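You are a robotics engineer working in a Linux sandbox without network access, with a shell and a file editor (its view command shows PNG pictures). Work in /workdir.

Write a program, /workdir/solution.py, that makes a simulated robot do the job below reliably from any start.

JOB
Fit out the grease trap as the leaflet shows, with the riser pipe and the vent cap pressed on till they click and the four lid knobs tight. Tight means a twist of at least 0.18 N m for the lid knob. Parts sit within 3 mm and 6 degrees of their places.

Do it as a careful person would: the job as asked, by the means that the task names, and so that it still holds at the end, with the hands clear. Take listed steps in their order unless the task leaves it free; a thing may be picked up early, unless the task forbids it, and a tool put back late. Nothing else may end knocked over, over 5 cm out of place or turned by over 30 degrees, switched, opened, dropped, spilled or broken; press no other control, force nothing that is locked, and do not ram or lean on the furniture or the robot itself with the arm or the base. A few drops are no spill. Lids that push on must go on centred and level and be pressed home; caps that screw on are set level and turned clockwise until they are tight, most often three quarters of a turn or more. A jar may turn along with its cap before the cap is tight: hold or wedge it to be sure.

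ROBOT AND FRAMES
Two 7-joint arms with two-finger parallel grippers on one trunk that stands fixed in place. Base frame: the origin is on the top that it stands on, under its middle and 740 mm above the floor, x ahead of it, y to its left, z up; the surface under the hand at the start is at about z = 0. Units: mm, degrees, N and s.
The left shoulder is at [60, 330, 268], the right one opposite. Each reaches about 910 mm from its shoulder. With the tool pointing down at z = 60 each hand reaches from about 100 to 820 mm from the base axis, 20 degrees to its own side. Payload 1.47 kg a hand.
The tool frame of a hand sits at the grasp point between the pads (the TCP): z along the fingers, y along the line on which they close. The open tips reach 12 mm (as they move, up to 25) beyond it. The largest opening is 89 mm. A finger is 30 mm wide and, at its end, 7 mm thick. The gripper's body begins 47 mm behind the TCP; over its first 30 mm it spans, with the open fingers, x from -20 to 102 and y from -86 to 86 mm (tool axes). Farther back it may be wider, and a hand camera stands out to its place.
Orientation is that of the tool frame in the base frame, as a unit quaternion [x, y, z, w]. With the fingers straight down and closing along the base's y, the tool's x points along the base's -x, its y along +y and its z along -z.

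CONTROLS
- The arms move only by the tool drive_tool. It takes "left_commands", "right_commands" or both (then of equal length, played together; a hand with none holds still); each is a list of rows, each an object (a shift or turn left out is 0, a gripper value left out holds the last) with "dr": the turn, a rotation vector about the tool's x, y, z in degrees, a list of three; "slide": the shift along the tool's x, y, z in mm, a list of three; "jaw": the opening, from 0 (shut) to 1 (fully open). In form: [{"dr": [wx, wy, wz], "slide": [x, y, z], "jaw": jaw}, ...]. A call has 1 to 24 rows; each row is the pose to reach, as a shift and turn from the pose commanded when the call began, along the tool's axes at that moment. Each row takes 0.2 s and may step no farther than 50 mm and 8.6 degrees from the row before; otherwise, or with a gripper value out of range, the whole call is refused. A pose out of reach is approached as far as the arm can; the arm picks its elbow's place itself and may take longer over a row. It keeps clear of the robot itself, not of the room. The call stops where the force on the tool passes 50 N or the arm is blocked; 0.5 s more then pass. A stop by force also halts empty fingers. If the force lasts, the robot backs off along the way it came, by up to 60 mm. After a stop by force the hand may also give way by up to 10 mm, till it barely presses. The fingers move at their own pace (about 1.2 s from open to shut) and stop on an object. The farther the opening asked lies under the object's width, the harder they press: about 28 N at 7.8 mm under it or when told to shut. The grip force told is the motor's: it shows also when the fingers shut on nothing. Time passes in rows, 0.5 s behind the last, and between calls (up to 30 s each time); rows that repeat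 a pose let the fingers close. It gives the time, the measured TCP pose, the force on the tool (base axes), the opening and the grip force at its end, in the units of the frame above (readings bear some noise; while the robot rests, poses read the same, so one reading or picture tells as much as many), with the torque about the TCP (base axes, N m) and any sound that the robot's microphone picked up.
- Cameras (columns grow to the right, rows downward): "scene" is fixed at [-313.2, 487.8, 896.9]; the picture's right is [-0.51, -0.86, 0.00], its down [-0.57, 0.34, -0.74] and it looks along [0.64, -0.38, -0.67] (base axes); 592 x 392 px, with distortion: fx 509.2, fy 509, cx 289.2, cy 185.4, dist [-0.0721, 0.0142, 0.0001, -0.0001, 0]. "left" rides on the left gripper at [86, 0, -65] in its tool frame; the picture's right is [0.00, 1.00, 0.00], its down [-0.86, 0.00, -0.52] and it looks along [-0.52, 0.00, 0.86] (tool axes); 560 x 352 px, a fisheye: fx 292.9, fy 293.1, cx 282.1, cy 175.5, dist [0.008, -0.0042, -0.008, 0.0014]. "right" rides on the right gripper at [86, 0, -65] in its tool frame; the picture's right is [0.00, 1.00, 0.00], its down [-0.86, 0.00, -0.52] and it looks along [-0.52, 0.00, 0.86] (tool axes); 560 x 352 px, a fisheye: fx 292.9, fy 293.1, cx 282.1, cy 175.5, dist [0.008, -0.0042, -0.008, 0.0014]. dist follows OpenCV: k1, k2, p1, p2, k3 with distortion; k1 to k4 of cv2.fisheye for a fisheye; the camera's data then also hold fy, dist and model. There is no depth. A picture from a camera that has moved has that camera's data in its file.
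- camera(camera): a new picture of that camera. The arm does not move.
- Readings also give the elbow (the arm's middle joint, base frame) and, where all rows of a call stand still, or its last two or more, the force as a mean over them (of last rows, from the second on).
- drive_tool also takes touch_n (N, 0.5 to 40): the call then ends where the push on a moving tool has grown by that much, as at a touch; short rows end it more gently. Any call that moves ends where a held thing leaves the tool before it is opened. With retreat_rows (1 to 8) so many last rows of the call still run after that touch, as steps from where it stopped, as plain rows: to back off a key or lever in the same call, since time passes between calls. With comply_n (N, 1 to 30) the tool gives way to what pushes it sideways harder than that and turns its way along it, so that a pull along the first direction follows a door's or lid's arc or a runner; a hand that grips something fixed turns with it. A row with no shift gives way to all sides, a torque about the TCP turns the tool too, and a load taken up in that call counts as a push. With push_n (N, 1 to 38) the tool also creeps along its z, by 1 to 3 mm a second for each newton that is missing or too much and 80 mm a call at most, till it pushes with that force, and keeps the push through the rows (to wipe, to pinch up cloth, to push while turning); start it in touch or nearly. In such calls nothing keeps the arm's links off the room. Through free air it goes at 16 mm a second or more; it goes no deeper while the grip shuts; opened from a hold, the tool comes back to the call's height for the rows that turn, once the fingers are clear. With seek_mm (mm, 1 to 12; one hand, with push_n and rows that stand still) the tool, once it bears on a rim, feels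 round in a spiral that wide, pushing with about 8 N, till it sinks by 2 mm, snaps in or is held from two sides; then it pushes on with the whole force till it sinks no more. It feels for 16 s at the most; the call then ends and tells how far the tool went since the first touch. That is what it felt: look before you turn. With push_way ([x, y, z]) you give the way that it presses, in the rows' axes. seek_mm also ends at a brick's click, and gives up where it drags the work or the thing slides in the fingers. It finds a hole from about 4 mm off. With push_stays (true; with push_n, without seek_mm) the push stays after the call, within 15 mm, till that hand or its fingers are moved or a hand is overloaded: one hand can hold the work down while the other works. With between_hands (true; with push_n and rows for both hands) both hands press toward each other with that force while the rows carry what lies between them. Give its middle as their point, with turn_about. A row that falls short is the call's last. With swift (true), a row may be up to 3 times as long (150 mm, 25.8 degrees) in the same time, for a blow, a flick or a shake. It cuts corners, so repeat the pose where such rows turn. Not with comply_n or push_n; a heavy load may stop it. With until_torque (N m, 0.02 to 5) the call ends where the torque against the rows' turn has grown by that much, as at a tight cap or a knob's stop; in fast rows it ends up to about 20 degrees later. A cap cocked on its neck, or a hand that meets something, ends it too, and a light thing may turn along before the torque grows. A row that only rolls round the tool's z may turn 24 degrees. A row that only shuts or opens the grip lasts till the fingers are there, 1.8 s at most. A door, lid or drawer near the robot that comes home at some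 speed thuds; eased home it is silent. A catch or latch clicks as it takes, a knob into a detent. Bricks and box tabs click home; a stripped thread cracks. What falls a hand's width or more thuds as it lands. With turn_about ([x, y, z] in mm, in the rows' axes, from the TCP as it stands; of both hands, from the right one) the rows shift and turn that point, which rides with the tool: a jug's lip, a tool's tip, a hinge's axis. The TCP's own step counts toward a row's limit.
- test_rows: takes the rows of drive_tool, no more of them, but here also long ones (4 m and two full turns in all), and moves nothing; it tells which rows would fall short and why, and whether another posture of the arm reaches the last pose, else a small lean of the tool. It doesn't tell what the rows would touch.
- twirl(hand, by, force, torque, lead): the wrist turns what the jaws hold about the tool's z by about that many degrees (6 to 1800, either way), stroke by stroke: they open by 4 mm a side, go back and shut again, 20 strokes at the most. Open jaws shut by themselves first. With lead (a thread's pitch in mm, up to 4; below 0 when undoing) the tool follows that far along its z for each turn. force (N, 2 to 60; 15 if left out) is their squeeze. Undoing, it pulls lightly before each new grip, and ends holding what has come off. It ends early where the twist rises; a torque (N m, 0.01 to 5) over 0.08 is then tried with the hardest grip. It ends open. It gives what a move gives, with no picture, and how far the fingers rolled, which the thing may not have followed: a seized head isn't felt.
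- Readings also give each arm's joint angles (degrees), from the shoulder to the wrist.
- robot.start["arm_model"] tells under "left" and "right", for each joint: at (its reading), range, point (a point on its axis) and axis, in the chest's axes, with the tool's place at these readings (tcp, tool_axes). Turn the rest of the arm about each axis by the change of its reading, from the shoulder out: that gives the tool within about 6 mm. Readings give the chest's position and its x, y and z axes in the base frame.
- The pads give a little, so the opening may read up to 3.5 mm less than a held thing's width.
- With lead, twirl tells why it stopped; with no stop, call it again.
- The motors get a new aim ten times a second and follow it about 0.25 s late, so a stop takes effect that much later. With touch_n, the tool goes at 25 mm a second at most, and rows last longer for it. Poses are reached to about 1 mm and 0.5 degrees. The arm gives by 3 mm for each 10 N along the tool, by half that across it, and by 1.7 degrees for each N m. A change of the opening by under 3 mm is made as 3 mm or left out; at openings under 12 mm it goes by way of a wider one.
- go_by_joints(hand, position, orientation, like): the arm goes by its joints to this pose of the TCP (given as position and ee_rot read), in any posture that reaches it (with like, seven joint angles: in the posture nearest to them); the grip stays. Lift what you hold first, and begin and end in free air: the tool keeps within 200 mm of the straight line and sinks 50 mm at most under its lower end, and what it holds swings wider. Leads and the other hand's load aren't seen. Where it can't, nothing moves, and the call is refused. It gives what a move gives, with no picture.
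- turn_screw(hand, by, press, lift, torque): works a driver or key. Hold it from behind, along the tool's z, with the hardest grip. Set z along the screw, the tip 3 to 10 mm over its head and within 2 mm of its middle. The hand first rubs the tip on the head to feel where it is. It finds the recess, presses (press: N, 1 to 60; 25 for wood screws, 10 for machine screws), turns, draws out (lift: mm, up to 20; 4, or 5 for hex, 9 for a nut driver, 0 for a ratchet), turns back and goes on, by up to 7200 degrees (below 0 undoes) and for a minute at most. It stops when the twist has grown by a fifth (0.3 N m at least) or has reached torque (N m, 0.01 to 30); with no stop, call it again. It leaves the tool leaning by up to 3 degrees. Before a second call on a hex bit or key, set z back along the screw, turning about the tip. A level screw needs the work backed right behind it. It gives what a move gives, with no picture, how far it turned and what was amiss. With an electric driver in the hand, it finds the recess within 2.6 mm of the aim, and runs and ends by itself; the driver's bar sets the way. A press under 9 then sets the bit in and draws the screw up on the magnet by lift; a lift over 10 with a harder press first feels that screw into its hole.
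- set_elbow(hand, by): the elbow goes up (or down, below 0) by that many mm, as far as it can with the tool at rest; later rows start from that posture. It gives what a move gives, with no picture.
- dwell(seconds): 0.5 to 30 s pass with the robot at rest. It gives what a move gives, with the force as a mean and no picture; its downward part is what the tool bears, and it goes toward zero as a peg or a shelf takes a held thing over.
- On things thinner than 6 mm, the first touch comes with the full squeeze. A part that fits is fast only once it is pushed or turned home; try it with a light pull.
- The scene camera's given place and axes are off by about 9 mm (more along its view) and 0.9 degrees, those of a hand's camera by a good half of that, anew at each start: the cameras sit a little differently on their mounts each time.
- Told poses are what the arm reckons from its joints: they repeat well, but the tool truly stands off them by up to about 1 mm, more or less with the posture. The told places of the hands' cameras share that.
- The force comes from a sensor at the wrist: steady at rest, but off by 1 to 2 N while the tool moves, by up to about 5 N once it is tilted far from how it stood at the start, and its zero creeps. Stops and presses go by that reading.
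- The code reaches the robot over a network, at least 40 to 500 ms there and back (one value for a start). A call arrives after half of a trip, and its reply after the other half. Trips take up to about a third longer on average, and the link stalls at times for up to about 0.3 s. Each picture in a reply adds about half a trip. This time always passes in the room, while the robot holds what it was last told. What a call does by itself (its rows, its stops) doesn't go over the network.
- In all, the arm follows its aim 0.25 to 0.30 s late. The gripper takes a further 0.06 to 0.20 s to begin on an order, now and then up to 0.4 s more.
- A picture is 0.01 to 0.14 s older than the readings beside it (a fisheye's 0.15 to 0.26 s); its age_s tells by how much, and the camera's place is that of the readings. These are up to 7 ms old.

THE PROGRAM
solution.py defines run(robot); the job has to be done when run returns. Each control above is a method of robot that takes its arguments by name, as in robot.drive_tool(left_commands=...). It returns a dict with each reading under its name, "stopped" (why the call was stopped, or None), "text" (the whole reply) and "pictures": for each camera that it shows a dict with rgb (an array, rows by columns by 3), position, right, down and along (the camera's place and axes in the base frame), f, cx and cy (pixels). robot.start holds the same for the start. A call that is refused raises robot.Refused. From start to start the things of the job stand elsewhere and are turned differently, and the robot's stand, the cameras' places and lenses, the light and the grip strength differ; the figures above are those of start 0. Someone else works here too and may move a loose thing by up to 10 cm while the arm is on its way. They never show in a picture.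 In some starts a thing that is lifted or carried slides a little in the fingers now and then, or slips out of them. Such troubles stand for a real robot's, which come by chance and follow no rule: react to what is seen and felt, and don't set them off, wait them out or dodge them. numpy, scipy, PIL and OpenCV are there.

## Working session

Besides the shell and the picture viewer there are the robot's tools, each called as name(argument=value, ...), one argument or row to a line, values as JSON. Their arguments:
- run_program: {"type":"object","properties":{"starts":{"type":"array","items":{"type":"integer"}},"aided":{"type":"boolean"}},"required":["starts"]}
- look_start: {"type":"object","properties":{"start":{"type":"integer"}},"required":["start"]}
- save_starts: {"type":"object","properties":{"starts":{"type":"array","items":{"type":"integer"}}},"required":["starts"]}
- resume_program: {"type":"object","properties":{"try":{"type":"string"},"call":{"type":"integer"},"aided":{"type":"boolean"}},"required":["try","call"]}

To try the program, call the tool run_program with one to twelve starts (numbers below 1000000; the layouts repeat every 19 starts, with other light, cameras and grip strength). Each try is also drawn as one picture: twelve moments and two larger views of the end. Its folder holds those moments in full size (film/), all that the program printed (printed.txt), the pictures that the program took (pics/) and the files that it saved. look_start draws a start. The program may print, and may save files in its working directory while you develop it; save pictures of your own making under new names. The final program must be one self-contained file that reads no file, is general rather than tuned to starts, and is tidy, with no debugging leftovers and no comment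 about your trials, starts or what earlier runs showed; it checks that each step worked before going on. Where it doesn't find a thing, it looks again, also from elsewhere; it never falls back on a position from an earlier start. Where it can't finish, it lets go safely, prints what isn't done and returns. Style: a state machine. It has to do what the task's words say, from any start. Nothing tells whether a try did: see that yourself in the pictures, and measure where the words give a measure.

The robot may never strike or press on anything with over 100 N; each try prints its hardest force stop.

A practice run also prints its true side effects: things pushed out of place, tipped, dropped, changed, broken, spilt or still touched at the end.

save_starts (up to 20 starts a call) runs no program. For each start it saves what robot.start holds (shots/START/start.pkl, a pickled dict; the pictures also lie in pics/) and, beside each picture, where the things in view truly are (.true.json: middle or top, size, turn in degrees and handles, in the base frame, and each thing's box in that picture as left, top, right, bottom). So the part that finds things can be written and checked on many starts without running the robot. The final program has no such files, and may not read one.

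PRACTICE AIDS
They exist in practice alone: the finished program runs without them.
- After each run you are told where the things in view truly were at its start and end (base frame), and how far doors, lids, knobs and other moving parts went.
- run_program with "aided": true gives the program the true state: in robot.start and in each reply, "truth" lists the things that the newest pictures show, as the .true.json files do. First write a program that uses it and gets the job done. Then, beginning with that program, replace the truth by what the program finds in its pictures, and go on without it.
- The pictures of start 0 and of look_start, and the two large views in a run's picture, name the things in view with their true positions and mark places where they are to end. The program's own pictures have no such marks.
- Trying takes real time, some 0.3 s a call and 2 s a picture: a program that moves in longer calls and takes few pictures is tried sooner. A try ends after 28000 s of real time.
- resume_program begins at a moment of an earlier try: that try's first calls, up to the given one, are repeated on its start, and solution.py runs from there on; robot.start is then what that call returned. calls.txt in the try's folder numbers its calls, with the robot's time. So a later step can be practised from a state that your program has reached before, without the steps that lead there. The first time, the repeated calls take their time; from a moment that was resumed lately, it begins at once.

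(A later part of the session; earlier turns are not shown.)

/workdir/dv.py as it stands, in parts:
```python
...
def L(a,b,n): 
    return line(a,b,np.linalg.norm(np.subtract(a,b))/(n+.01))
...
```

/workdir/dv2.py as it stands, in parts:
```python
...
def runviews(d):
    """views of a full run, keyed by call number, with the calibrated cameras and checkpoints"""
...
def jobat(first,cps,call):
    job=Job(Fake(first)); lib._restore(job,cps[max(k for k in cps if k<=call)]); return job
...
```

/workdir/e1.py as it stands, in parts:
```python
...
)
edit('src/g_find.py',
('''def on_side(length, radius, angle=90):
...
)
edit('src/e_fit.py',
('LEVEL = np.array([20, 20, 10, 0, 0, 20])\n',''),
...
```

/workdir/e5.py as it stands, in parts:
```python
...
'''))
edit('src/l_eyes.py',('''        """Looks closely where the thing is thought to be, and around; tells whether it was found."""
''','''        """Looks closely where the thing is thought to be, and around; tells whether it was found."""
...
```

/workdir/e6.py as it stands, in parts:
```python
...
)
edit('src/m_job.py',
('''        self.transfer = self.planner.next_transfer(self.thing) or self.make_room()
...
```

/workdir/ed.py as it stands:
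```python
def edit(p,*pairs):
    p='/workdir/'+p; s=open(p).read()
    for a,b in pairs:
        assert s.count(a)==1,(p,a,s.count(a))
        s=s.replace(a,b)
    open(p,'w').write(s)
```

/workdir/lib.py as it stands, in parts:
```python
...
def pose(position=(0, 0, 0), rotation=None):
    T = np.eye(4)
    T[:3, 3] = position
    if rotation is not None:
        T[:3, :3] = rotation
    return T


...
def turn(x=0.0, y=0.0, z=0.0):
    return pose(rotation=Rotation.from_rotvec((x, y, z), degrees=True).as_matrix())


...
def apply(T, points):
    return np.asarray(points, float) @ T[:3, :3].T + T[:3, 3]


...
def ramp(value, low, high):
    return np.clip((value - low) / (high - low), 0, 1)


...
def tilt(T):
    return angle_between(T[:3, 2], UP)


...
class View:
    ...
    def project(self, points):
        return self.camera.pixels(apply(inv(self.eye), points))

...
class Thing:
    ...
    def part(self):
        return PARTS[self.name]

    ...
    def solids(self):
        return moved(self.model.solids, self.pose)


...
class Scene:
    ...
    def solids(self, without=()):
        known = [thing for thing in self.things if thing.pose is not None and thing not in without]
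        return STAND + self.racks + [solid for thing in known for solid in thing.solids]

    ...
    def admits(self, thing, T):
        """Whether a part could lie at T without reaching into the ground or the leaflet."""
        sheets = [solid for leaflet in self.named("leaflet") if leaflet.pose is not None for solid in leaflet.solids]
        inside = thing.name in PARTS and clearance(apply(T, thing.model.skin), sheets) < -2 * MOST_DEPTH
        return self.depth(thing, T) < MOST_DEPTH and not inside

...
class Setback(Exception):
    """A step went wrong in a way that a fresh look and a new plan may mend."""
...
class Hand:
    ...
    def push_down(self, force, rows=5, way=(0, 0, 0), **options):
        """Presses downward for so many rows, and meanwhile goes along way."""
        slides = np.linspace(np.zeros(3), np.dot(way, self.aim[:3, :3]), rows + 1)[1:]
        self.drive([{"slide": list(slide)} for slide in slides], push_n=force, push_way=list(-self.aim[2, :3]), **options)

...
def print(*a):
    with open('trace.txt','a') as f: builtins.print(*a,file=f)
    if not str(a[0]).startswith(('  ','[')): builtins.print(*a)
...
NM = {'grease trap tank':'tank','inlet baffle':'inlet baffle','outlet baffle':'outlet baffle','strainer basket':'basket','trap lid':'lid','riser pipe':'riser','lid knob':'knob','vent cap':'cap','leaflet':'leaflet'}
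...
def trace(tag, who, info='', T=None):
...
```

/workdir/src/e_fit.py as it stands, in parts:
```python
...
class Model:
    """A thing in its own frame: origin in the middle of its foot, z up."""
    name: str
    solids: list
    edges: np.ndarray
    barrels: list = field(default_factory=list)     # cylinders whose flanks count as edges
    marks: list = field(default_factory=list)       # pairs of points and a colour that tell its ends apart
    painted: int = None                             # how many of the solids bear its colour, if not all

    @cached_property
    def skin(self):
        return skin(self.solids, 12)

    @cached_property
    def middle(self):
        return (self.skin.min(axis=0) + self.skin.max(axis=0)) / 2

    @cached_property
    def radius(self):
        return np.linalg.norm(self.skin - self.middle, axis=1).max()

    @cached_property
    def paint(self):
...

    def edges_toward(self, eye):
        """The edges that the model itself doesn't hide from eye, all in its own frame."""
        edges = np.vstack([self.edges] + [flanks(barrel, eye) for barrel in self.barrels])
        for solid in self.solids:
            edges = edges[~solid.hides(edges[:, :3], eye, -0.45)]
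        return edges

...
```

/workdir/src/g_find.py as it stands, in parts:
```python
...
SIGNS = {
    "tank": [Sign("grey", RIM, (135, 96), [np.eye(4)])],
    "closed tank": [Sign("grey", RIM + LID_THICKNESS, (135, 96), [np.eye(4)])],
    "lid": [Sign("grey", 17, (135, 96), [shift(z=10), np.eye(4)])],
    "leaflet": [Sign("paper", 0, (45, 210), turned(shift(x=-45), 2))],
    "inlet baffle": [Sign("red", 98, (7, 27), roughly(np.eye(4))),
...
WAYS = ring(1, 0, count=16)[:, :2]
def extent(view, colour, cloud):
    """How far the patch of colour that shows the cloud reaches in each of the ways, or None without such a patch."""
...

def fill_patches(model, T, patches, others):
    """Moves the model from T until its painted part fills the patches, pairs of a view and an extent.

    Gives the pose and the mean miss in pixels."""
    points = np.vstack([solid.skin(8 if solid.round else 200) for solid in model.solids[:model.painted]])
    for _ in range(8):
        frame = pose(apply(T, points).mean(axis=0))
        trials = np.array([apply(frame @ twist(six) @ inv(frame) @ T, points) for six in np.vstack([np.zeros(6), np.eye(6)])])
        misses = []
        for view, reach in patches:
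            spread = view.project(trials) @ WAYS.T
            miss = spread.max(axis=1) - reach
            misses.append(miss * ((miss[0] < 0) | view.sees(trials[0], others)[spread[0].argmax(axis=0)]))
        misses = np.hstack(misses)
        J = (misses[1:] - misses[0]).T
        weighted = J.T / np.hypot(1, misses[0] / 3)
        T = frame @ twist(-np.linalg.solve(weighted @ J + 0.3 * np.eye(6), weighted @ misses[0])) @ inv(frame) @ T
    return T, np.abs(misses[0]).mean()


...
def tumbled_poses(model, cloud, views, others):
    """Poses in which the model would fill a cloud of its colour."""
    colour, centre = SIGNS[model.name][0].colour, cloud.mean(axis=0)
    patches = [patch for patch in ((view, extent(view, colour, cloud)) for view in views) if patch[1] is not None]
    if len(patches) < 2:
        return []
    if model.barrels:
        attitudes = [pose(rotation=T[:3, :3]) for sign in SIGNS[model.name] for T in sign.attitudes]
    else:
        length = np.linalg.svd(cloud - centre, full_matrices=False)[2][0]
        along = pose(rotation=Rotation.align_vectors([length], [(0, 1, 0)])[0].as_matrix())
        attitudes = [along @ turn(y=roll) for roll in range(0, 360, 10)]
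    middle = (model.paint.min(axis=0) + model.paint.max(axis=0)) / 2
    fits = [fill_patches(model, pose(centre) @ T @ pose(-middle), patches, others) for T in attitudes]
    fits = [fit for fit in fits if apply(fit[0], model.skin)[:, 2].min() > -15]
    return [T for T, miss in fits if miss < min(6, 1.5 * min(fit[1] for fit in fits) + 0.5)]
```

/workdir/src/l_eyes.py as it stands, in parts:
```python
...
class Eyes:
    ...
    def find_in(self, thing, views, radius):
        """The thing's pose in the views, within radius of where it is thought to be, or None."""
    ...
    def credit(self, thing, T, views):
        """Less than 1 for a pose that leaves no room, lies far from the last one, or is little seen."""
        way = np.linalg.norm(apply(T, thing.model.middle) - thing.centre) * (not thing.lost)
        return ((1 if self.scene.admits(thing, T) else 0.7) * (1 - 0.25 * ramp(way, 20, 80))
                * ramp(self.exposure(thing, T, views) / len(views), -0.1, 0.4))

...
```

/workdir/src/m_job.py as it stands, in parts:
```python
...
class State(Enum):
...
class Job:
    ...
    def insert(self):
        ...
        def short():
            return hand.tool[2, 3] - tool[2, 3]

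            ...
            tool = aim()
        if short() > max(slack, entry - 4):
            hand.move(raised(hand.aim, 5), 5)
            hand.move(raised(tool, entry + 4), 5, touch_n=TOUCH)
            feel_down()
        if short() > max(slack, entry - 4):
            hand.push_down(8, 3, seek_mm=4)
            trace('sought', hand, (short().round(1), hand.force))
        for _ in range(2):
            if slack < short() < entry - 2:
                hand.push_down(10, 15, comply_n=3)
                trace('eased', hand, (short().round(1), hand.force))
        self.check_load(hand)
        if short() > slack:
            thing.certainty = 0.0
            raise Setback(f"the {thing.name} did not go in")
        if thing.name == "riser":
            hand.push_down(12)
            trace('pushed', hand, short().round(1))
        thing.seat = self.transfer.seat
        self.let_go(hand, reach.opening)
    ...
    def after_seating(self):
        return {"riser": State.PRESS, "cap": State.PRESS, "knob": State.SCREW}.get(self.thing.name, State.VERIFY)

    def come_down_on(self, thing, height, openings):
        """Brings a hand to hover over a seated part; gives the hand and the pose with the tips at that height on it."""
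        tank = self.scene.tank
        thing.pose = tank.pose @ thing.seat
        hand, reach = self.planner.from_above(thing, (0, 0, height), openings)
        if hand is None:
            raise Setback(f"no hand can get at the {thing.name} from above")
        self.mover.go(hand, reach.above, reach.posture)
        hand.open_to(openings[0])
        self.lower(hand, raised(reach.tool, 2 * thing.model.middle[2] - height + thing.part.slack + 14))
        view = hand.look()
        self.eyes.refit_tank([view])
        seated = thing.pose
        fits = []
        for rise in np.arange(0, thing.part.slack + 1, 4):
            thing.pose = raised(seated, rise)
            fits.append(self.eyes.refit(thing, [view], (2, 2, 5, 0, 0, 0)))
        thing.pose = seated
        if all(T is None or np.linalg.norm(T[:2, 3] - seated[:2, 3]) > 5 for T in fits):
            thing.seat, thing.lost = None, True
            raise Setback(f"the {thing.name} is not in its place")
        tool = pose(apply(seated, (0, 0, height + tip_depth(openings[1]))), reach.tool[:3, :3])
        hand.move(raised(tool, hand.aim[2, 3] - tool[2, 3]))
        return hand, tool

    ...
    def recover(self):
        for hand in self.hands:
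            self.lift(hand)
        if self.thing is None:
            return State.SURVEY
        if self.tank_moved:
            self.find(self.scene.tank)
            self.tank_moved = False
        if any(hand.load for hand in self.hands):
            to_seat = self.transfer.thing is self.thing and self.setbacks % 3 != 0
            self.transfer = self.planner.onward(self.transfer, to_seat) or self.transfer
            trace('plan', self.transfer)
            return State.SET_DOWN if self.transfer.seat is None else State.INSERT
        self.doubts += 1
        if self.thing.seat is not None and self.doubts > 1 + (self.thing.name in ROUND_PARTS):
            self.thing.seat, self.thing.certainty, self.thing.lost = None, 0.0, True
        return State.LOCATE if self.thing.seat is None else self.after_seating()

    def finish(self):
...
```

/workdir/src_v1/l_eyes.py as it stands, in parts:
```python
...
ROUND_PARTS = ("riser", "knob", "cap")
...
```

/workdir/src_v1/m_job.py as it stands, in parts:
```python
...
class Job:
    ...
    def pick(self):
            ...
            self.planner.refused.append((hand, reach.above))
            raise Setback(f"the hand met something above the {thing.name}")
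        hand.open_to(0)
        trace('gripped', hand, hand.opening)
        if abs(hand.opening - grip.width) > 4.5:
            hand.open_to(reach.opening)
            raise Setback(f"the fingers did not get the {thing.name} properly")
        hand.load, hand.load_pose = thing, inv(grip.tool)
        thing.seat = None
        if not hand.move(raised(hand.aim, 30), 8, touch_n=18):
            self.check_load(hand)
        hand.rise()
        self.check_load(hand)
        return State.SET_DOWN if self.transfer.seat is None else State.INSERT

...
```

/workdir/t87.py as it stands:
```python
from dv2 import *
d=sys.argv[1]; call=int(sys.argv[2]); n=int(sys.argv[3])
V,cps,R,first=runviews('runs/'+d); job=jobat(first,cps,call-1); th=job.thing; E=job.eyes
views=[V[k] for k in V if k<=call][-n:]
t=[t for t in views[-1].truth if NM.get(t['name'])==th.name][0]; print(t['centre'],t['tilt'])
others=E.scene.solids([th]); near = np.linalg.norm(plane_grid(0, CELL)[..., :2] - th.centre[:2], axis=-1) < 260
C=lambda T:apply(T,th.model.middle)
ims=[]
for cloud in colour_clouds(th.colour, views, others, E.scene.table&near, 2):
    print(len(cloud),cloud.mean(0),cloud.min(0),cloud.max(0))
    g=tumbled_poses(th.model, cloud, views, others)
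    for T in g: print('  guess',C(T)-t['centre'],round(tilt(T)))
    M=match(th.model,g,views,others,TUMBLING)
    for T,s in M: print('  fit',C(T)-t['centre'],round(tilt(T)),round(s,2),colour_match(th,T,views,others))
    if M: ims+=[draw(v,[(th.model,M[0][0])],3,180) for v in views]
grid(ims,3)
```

View /workdir/v.png

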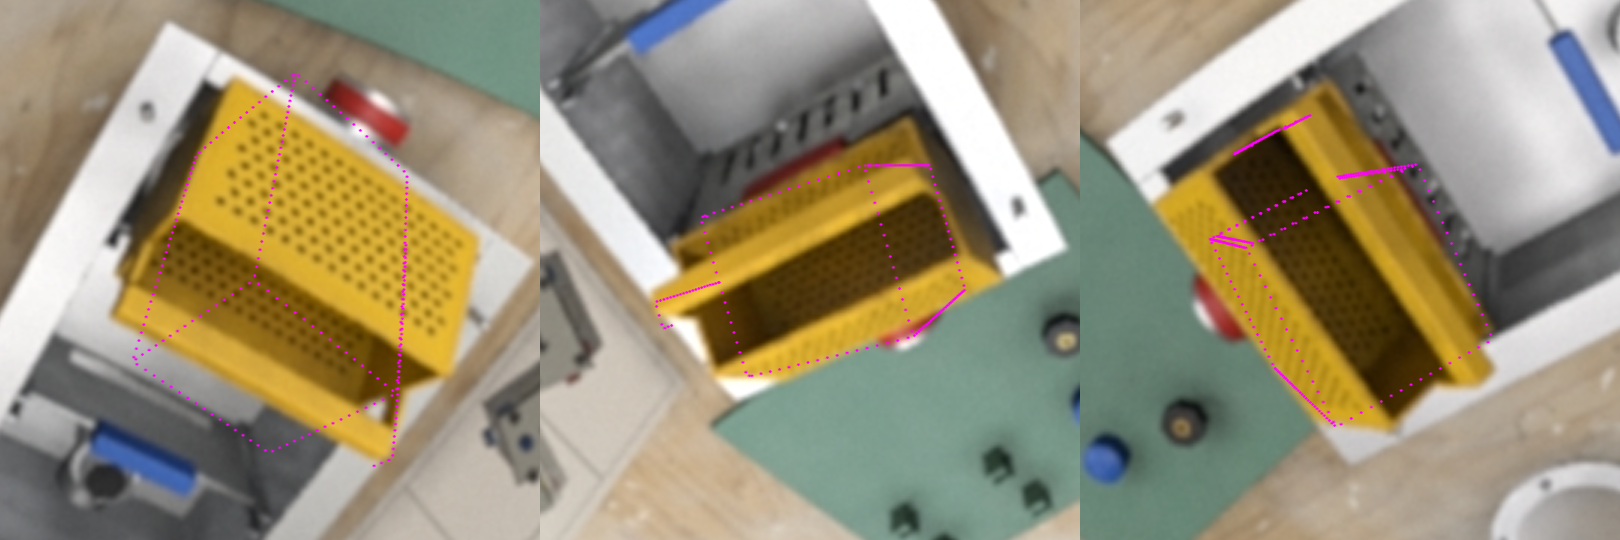

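```bash
cd /workdir; cat > e8.py <<'E'
from ed import edit
edit('src/g_find.py',("""        length = np.linalg.svd(cloud - centre, full_matrices=False)[2][0]
        along = pose(rotation=Rotation.align_vectors([length], [(0, 1, 0)])[0].as_matrix())
        attitudes = [along @ turn(y=roll) for roll in range(0, 360, 10)]
""","""        lengths = [np.linalg.svd((cloud - centre) * (1, 1, rise), full_matrices=False)[2][0] for rise in (1, 0)]
        attitudes = [pose(rotation=Rotation.align_vectors([length], [(0, 1, 0)])[0].as_matrix()) @ turn(y=roll)
                     for length in lengths[:1 + (abs(lengths[0][2]) > 0.2)] for roll in range(0, 360, 10)]
"""))
E
PYTHONPATH=. python3 e8.py; python3 t87.py 048_start172 358 3 | tail -6;  cut -c1-170 runs/048*174/trace.txt | grep -n -i "basket\|setback" | sed -n '/DROPPED basket/,$p' | head -22
```

```text
  guess [ 0.59  2.45 -2.8 ] 41
  guess [ 1.29  1.71 -2.46] 40
  fit [ 0.12 -0.32 -1.45] 43 0.52 0.9808445572853088
  fit [ 0.12 -0.31 -1.43] 43 0.52 0.9807884097099304
  fit [ 0.07 -0.34 -1.37] 43 0.52 0.9804396629333496
  fit [ 0.08 -0.37 -1.35] 43 0.52 0.9805557727813721
149:DROPPED basket share 0.90 [ 313. -169.  296.]
150:Setback in INSERT: dropped on purpose
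151:[298 t731 cpu228] RECOVER basket
152:Setback in RECOVER: the basket slipped out of the fingers
153:[298 t731 cpu228] RECOVER basket
154:[298 t731 cpu228] LOCATE basket
155:   308 inspect basket [(0.0, 0.12), (0.27, 0.49), (0.27, 0.49), (0.22, 0.3), (0.19, 0.37), (0.23, 0.31), (0.14, 0.38)] at [334.8 -73.6  61.8] t0.0 err [  2.8  15.4 -77.2]
160:   314 inspect basket [(0.15, 0.33)] at [333.9 -74.7  61.8] t0.0 err [  1.9  14.3 -77.2] true t45 dyaw -0.7
161:[314 t767 cpu240] PLAN basket
162:   plan basket right lean 0 w 12 cost 4.5 (2.9 1.6) op 31 23 seat+0 [335. -74.  13.] tilt 0
163:[314 t767 cpu240] PICK basket
164:Setback in PICK: the right hand was stopped on its way down: stopped in row 7 (right hand): the force on the tool changed by as much as was asked; the commanded pose now 
165:[317 t779 cpu240] RECOVER basket
166:[318 t781 cpu240] LOCATE basket
167:   324 inspect basket [(0.15, 0.31)] at [334.4 -73.2  61.8] t0.0 err [  1.4  15.8 -77.2] true t44 dyaw -1.5
168:   334 inspect basket [(0.26, 0.43), (0.17, 0.21), (0.17, 0.3)] at [332.4 -75.3  61.8] t0.0 err [ -0.6  13.7 -77.2] true t45 dyaw 0.2
173:   340 inspect basket [(0.13, 0.28)] at [331.4 -75.5  61.8] t0.0 err [ -1.6  13.5 -77.2] true t45 dyaw -1.9
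174:[340 t826 cpu251] PLAN basket
175:   plan basket left lean 0 w 12 cost 5.4 (3.2 1.7) op 31 23 seat+0 [335. -74.  13.] tilt 0
176:[340 t826 cpu252] PICK basket
177:Setback in PICK: the left hand was stopped on its way down: stopped in row 7 (left hand): the force on the tool changed by as much as was asked; the commanded pose now li
178:[346 t849 cpu252] RECOVER basket
```

View /workdir/v.png

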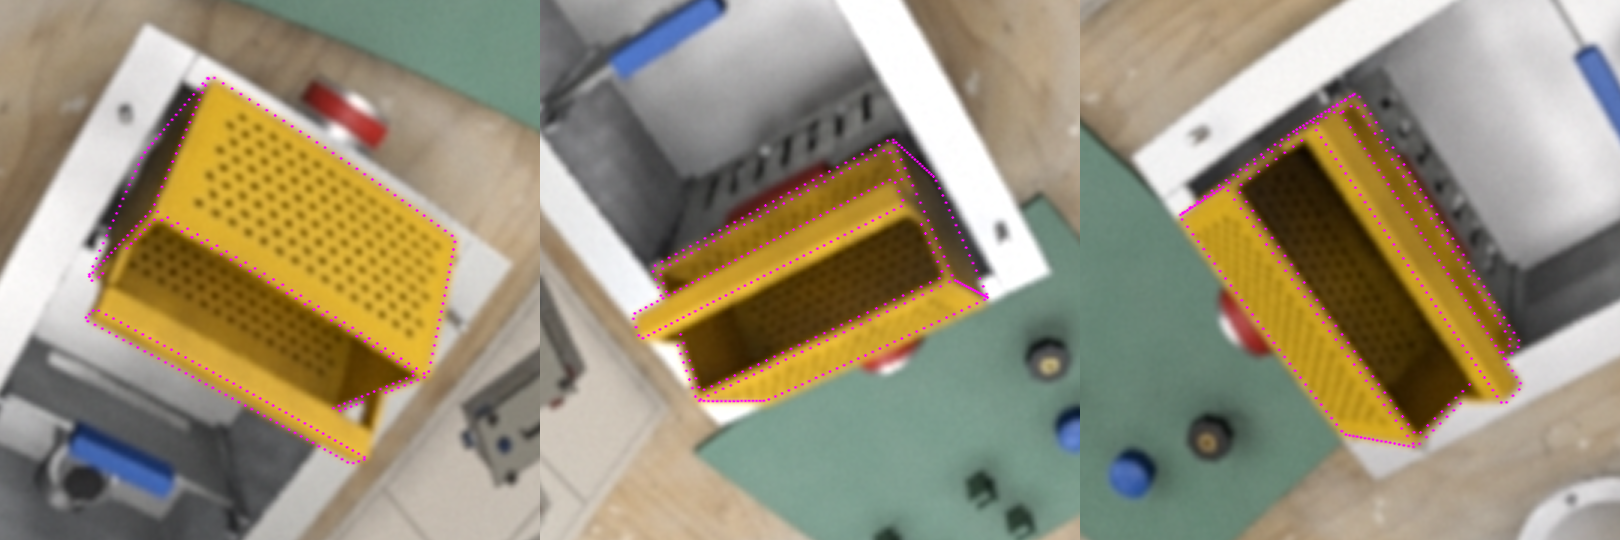

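```bash
cd /workdir; cut -c1-210 runs/048*172/trace.txt | sed -n 58,135p | grep -v "refit\|way \|^\[.*\(PLAN\|RECOVER\)"; echo; grep -n -B6 "ran into" runs/048*174/trace.txt | cut -c1-200
```

```text
   167 inspect inlet baffle [(0.29, 0.49), (0.32, 0.46), (0.3, 0.5)] at [323.3 284.1  12.8] t85.9 err [-0.7  0.1 -2.2] true t87 dyaw 1.0
   plan inlet baffle left lean -82 w 54 cost 23.5 (6.7 2.6) op 63 65 spot [628. 624.   2.] tilt 87
[167 t368 cpu101] PICK inlet baffle
   175 gripped left 56.0 
[179 t398 cpu101] SET_DOWN inlet baffle
   183 load inlet baffle [(0.55, [-1.2, 0.4, 3.4, -0.0, -0.0, 0.2]), (0.62, [-0.7, 0.4, 7.0, 0.9, 4.3, 0.1])] at [593.4 659.  185. ] t87.3 err [ 1.4 -1.   0. ] true t87 dyaw -7.2
   185 set down left 0.5 
[188 t418 cpu102] LOCATE inlet baffle
   194 inspect inlet baffle [(0.37, 0.42), (0.04, 0.13), (0.03, 0.1), (0.24, 0.42), (0.26, 0.36), (0.24, 0.42)] at [592.1 660.3   4. ] t87.2 err [ 1.1 -0.7 -0. ] true t87 dyaw 0.4
   plan inlet baffle left lean -52 w 54 cost 18.6 (2.9 6.5) op 73 65 seat+0 [335. 285.  13.] tilt 0
[194 t427 cpu107] PICK inlet baffle
   202 gripped left 56.0 
[204 t455 cpu107] INSERT inlet baffle
   208 load inlet baffle [(0.47, [-1.7, 0.3, 1.1, 0.0, 0.0, -0.2]), (0.52, [-0.3, 0.2, 0.2, -0.1, 0.7, -0.3])] at [335.4 284.4 233.6] t0.2 err [ 0.4 -0.6 -2.4] true t0 dyaw 0.3
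   212 load inlet baffle [(0.45, [0.1, 0.9, -0.4, 0.0, 0.0, 0.0]), (0.63, [2.7, -0.6, -2.4, 1.1, 1.1, 1.1])] at [335.2 284.3 184.3] t1.7 err [0.2 0.3 1.3] true t0 dyaw 0.5
   214 inserted left ((102.7), array([0.8, 1. , 0.1])) 
   216 load inlet baffle [(0.59, [0.0, 0.2, -0.1, -0.0, 0.0, -0.1]), (0.6, [-0.6, 0.8, 0.8, -0.7, 0.0, -0.6])] at [335.9 284.7 165. ] t0.1 err [-0.1 -0.3  1. ] true t1 dyaw 0.3
   219 inserted left ((102.4), array([0.6, 0.7, 0.5])) 
   220 eased left ((82.0), array([-0.9,  1.2,  1. ])) 
   221 eased left ((59.2), array([0.4, 0.9, 0.4])) 
Setback in INSERT: the inlet baffle did not go in
   plan inlet baffle left lean -52 w 54 cost 18.7 (2.9 6.6) op 73 65 spot [629. 625.   2.] tilt 87
[222 t481 cpu109] SET_DOWN inlet baffle
   226 load inlet baffle [(0.46, [-1.5, 0.7, 1.4, -0.0, -0.0, -0.1]), (0.51, [0.3, 0.6, 3.5, -1.1, 3.5, -0.2])] at [594.9 658.6 189. ] t87.2 err [0.9 0.6 0. ] true t87 dyaw 10.3
   228 set down left 0.6 
[231 t503 cpu109] LOCATE inlet baffle
   237 inspect inlet baffle [(0.39, 0.44), (0.04, 0.12), (0.03, 0.12), (0.25, 0.43), (0.26, 0.36), (0.25, 0.44)] at [592.3 660.    4. ] t87.2 err [ 1.3 -1.  -0. ] true t87 dyaw 0.8
   plan inlet baffle left lean -52 w 54 cost 18.9 (3.2 6.5) op 73 65 seat+0 [336. 285.  13.] tilt 0
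[237 t512 cpu114] PICK inlet baffle
   245 gripped left 56.0 
[247 t539 cpu114] INSERT inlet baffle
   251 load inlet baffle [(0.48, [0.2, 0.7, -0.1, -0.0, 0.0, 0.1]), (0.56, [0.5, 0.7, 0.2, 0.1, 0.7, 0.2])] at [336.8 284.2 236.4] t0.1 err [ 0.8 -0.8  0.4] true t0 dyaw -0.1
   255 load inlet baffle [(0.48, [-0.9, 0.4, 0.9, 0.0, -0.0, 0.0]), (0.63, [1.4, -1.0, -1.0, 0.9, 0.9, 0.9])] at [334.5 285.1 182.5] t1.5 err [-0.5 -0.9  1.5] true t0 dyaw 0.0
   257 inserted left ((102.4), array([-1.1,  0.8,  0.6])) 
   259 load inlet baffle [(0.56, [-1.7, 0.6, 1.9, 0.0, 0.0, -0.2]), (0.6, [-0.7, 0.9, 0.9, -0.9, 0.0, -0.8])] at [336.  285.1 162.4] t0.3 err [ 0.   0.1 -0.6] true t1 dyaw 0.3
   260 eased left ((73.2), array([0.8, 0.7, 0. ])) 
   261 eased left ((39.7), array([1.2, 0.6, 0.2])) 
Setback in INSERT: the inlet baffle did not go in
   plan inlet baffle left lean -52 w 54 cost 20.7 (3.2 8.3) op 73 61 seat+0 [336. 285.  13.] tilt 0
[262 t562 cpu115] INSERT inlet baffle
   265 load inlet baffle [(0.52, [-0.1, -0.4, 0.4, -0.0, 0.0, -0.2]), (0.56, [0.3, 0.1, -0.2, -0.7, -0.2, -0.6])] at [335.5 285.4 235.9] t0.4 err [ 0.5  0.4 -1.1] true t1 dyaw 0.3
   269 load inlet baffle [(0.56, [0.0, 0.3, -0.2, -0.0, 0.0, 0.4]), (0.63, [1.5, 1.0, -1.9, -1.1, 0.2, -0.6])] at [335.9 285.  181.4] t0.3 err [-0.1 -0.  -0.6] true t1 dyaw 0.5
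   271 inserted left ((99.7), array([ 0.8,  0.9, -0.1])) 
   273 load inlet baffle [(0.56, [1.3, -0.3, -1.7, -0.0, 0.0, -0.2]), (0.6, [1.2, 0.1, -1.2, -0.6, 0.2, -0.6])] at [335.7 284.4 164. ] t0.3 err [-0.3 -0.6  1. ] true t1 dyaw 0.3
   274 eased left ((74.6), array([0.8, 0.7, 0. ])) 
   275 eased left ((43.9), array([0.7, 0.5, 0.1])) 
Setback in INSERT: the inlet baffle did not go in
   plan inlet baffle left lean -52 w 54 cost 20.2 (3.2 7.8) op 73 61 seat+0 [336. 285.  13.] tilt 0
[276 t582 cpu116] INSERT inlet baffle
   279 load inlet baffle [(0.51, [-1.3, 0.0, 1.9, 0.0, -0.0, -0.2]), (0.55, [-0.8, 0.5, 1.5, -0.7, 0.2, -0.6])] at [336.1 285.9 234.4] t0.4 err [ 0.1 -0.1 -1.6] true t1 dyaw 0.2
   283 load inlet baffle [(0.53, [-0.0, 0.3, -0.2, 0.0, -0.0, 0.3]), (0.64, [1.5, 0.8, -1.5, -0.9, 0.6, -0.5])] at [336.8 284.7 182.8] t1.0 err [ 0.8 -0.3  0.8] true t1 dyaw -0.5
   285 inserted left ((0.5), array([0.9, 1.4, 1.3])) 
[288 t600 cpu116] VERIFY inlet baffle
   294 verify inlet baffle (array([-0.13, -1.33, -1.73]), 1.0, 0.0) 
[294 t612 cpu117] CHOOSE inlet baffle
DONE inlet baffle [([335.0, 284.0, 62.0], -90.0, 0)] setbacks 5 plans 7

200-[395 t957 cpu279] PLAN basket
201-   plan basket right lean 0 w 12 cost 6.1 (3.4 2.1) op 31 23 seat+0 [335. -74.  13.] tilt 0
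202-[395 t957 cpu279] PICK basket
203-Setback in PICK: the right hand was stopped on its way down: stopped in row 7 (right hand): the force on the tool changed by as much as was asked; the commanded pose now lies on the row's line, as
204-[401 t979 cpu279] RECOVER basket
205-[402 t980 cpu279] LOCATE basket
206:Setback in LOCATE: the right hand ran into something: stopped (right hand): the force on the tool passed its limit at 58 N (the readings are from after the stop); the commanded pose is now the mea
```

```bash
cd /workdir; cat > e8.py <<'E'
from ed import edit
edit('src/m_job.py',("""        for _ in range(2):
            if slack < short() < entry - 2:
                hand.push_down(10, 15, comply_n=3)
                trace('eased', hand, (short().round(1), hand.force))
""","""        before = [np.inf, np.inf]
        while slack < short() < min(entry - 2, before[-2] - 5):
            before.append(short())
            hand.push_down(10, 15, comply_n=3)
            trace('eased', hand, (short().round(1), hand.force))
"""),("""        if self.thing.seat is not None and self.doubts > 1 + (self.thing.name in ROUND_PARTS):
            self.thing.seat, self.thing.certainty, self.thing.lost = None, 0.0, True
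        return State.LOCATE if self.thing.seat is None else self.after_seating()
""","""        if self.thing.seat is not None:
            if self.doubts <= 1 + (self.thing.name in ROUND_PARTS):
                return self.after_seating()
            self.thing.seat, self.thing.certainty = None, 0.0
        self.thing.lost = True
        return State.LOCATE
"""),("""            thing.seat, thing.lost = None, True
            raise Setback(f"the {thing.name} is not in its place")""","""            thing.seat = None
            raise Setback(f"the {thing.name} is not in its place")"""))
edit('src/e_fit.py',("""    def edges_toward(self, eye):""","""    @cached_property
    def corners(self):
        \"\"\"The outermost points of its coloured part.\"\"\"
        return np.vstack([solid.skin(8 if solid.round else 200) for solid in self.solids[:self.painted]])

    def edges_toward(self, eye):"""))
edit('src/g_find.py',("""    points = np.vstack([solid.skin(8 if solid.round else 200) for solid in model.solids[:model.painted]])
    for _ in range(8):
""","""    points = model.corners
    for _ in range(8):
"""),("""def fill_patches(model""","""def overflow(model, T, views):
    \"\"\"How far the patch of its colour reaches beyond the model at T, as a share of the model's size in the views.\"\"\"
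    shares = [0.0]
    for view in views:
        reach, spread = extent(view, SIGNS[model.name][0].colour, apply(T, model.paint)), view.project(apply(T, model.corners)) @ WAYS.T
        if reach is not None:
            shares.append(np.maximum(reach - spread.max(axis=0), 0).mean() / np.ptp(spread, axis=0).mean())
    return sum(shares) / len(views)


def fill_patches(model"""))
edit('src/l_eyes.py',("""        \"\"\"Less than 1 for a pose that leaves no room, lies far from the last one, or is little seen.\"\"\"
        way = np.linalg.norm(apply(T, thing.model.middle) - thing.centre) * (not thing.lost)
        return ((1 if self.scene.admits(thing, T) else 0.7) * (1 - 0.25 * ramp(way, 20, 80))
""","""        \"\"\"Less than 1 for a pose that leaves no room, lies far from the last one, leaves colour unexplained or is little seen.\"\"\"
        way = np.linalg.norm(apply(T, thing.model.middle) - thing.centre) * (not thing.lost)
        spill = overflow(thing.model, T, views) if thing.name == "basket" else 0.0
        return ((1 if self.scene.admits(thing, T) else 0.7) * (1 - 0.25 * ramp(way, 20, 80)) * (1 - 0.5 * ramp(spill, 0.02, 0.1))
"""))
E
PYTHONPATH=. python3 e8.py; cat > t88.py <<'E'
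from dv2 import *
def go(d,call,n,lost):
    V,cps,R,first=runviews('runs/'+d); job=jobat(first,cps,call-1); th=job.thing; E=job.eyes
    views=[V[k] for k in V if k<=call][-n:]
    t=min([t for t in views[-1].truth if NM.get(t['name'])==th.name],key=lambda t:np.linalg.norm(th.centre-t['centre'])); th.lost=lost
    C=lambda T:apply(T,th.model.middle); L=[]; cr=E.credit
    def credit(thing,T,views):
        c=cr(thing,T,views); L.append('(d%.0f t%.0f c%.2f o%.3f)'%(np.linalg.norm(C(T)-t['centre']),tilt(T),c,overflow(th.model,T,views))); return c
    E.credit=credit; t0=time.time()
    T=E.find_in(th,views,150+110*lost)
    print(d,call,'true',t['centre'],t['tilt'],'->',None if T is None else ((C(T)-t['centre']).round(1),round(tilt(T))),'%.0fs'%(time.time()-t0)); print('   ',*L)
    return job,T
if __name__=='__main__':
  go('048_start172',358,3,True); go('048_start174',308,3,True); go('048_start174',334,3,True); go('048_start172',334,2,False); go('048_start172',364,2,False)
E
python3 t88.py
```

```text
048_start172 358 true [334.0, 311.0, 139.0] 45 -> (array([ 0.1, -0.3, -1.5]), 43) 8s
    (d79 t0 c0.50 o0.137) (d76 t0 c0.50 o0.133) (d1 t43 c1.00 o0.001) (d99 t90 c0.28 o0.114)
048_start174 308 true [332.0, -89.0, 139.0] 45 -> (array([ 0.4,  0. , -2.4]), 43) 11s
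    (d79 t0 c0.50 o0.146) (d76 t0 c0.50 o0.142) (d2 t43 c1.00 o0.001) (d78 t0 c0.50 o0.153) (d22 t40 c0.83 o0.047)
048_start174 334 true [333.0, -89.0, 139.0] 45 -> (array([ 0.5,  0.1, -2.8]), 44) 8s
    (d78 t0 c0.50 o0.203) (d78 t0 c0.50 o0.203) (d76 t0 c0.50 o0.198) (d3 t44 c1.00 o0.001) (d97 t90 c0.35 o0.175)
048_start172 334 true [430.0, 509.0, 59.0] 0 -> (array([ 0.6,  0.3, -0.5]), 0) 2s
    (d1 t0 c1.00 o0.000) (d1 t0 c1.00 o0.000)
048_start172 364 true [334.0, 311.0, 139.0] 45 -> (array([ 0.4,  0.6, -1.9]), 45) 5s
    (d2 t45 c0.77 o0.001)
```

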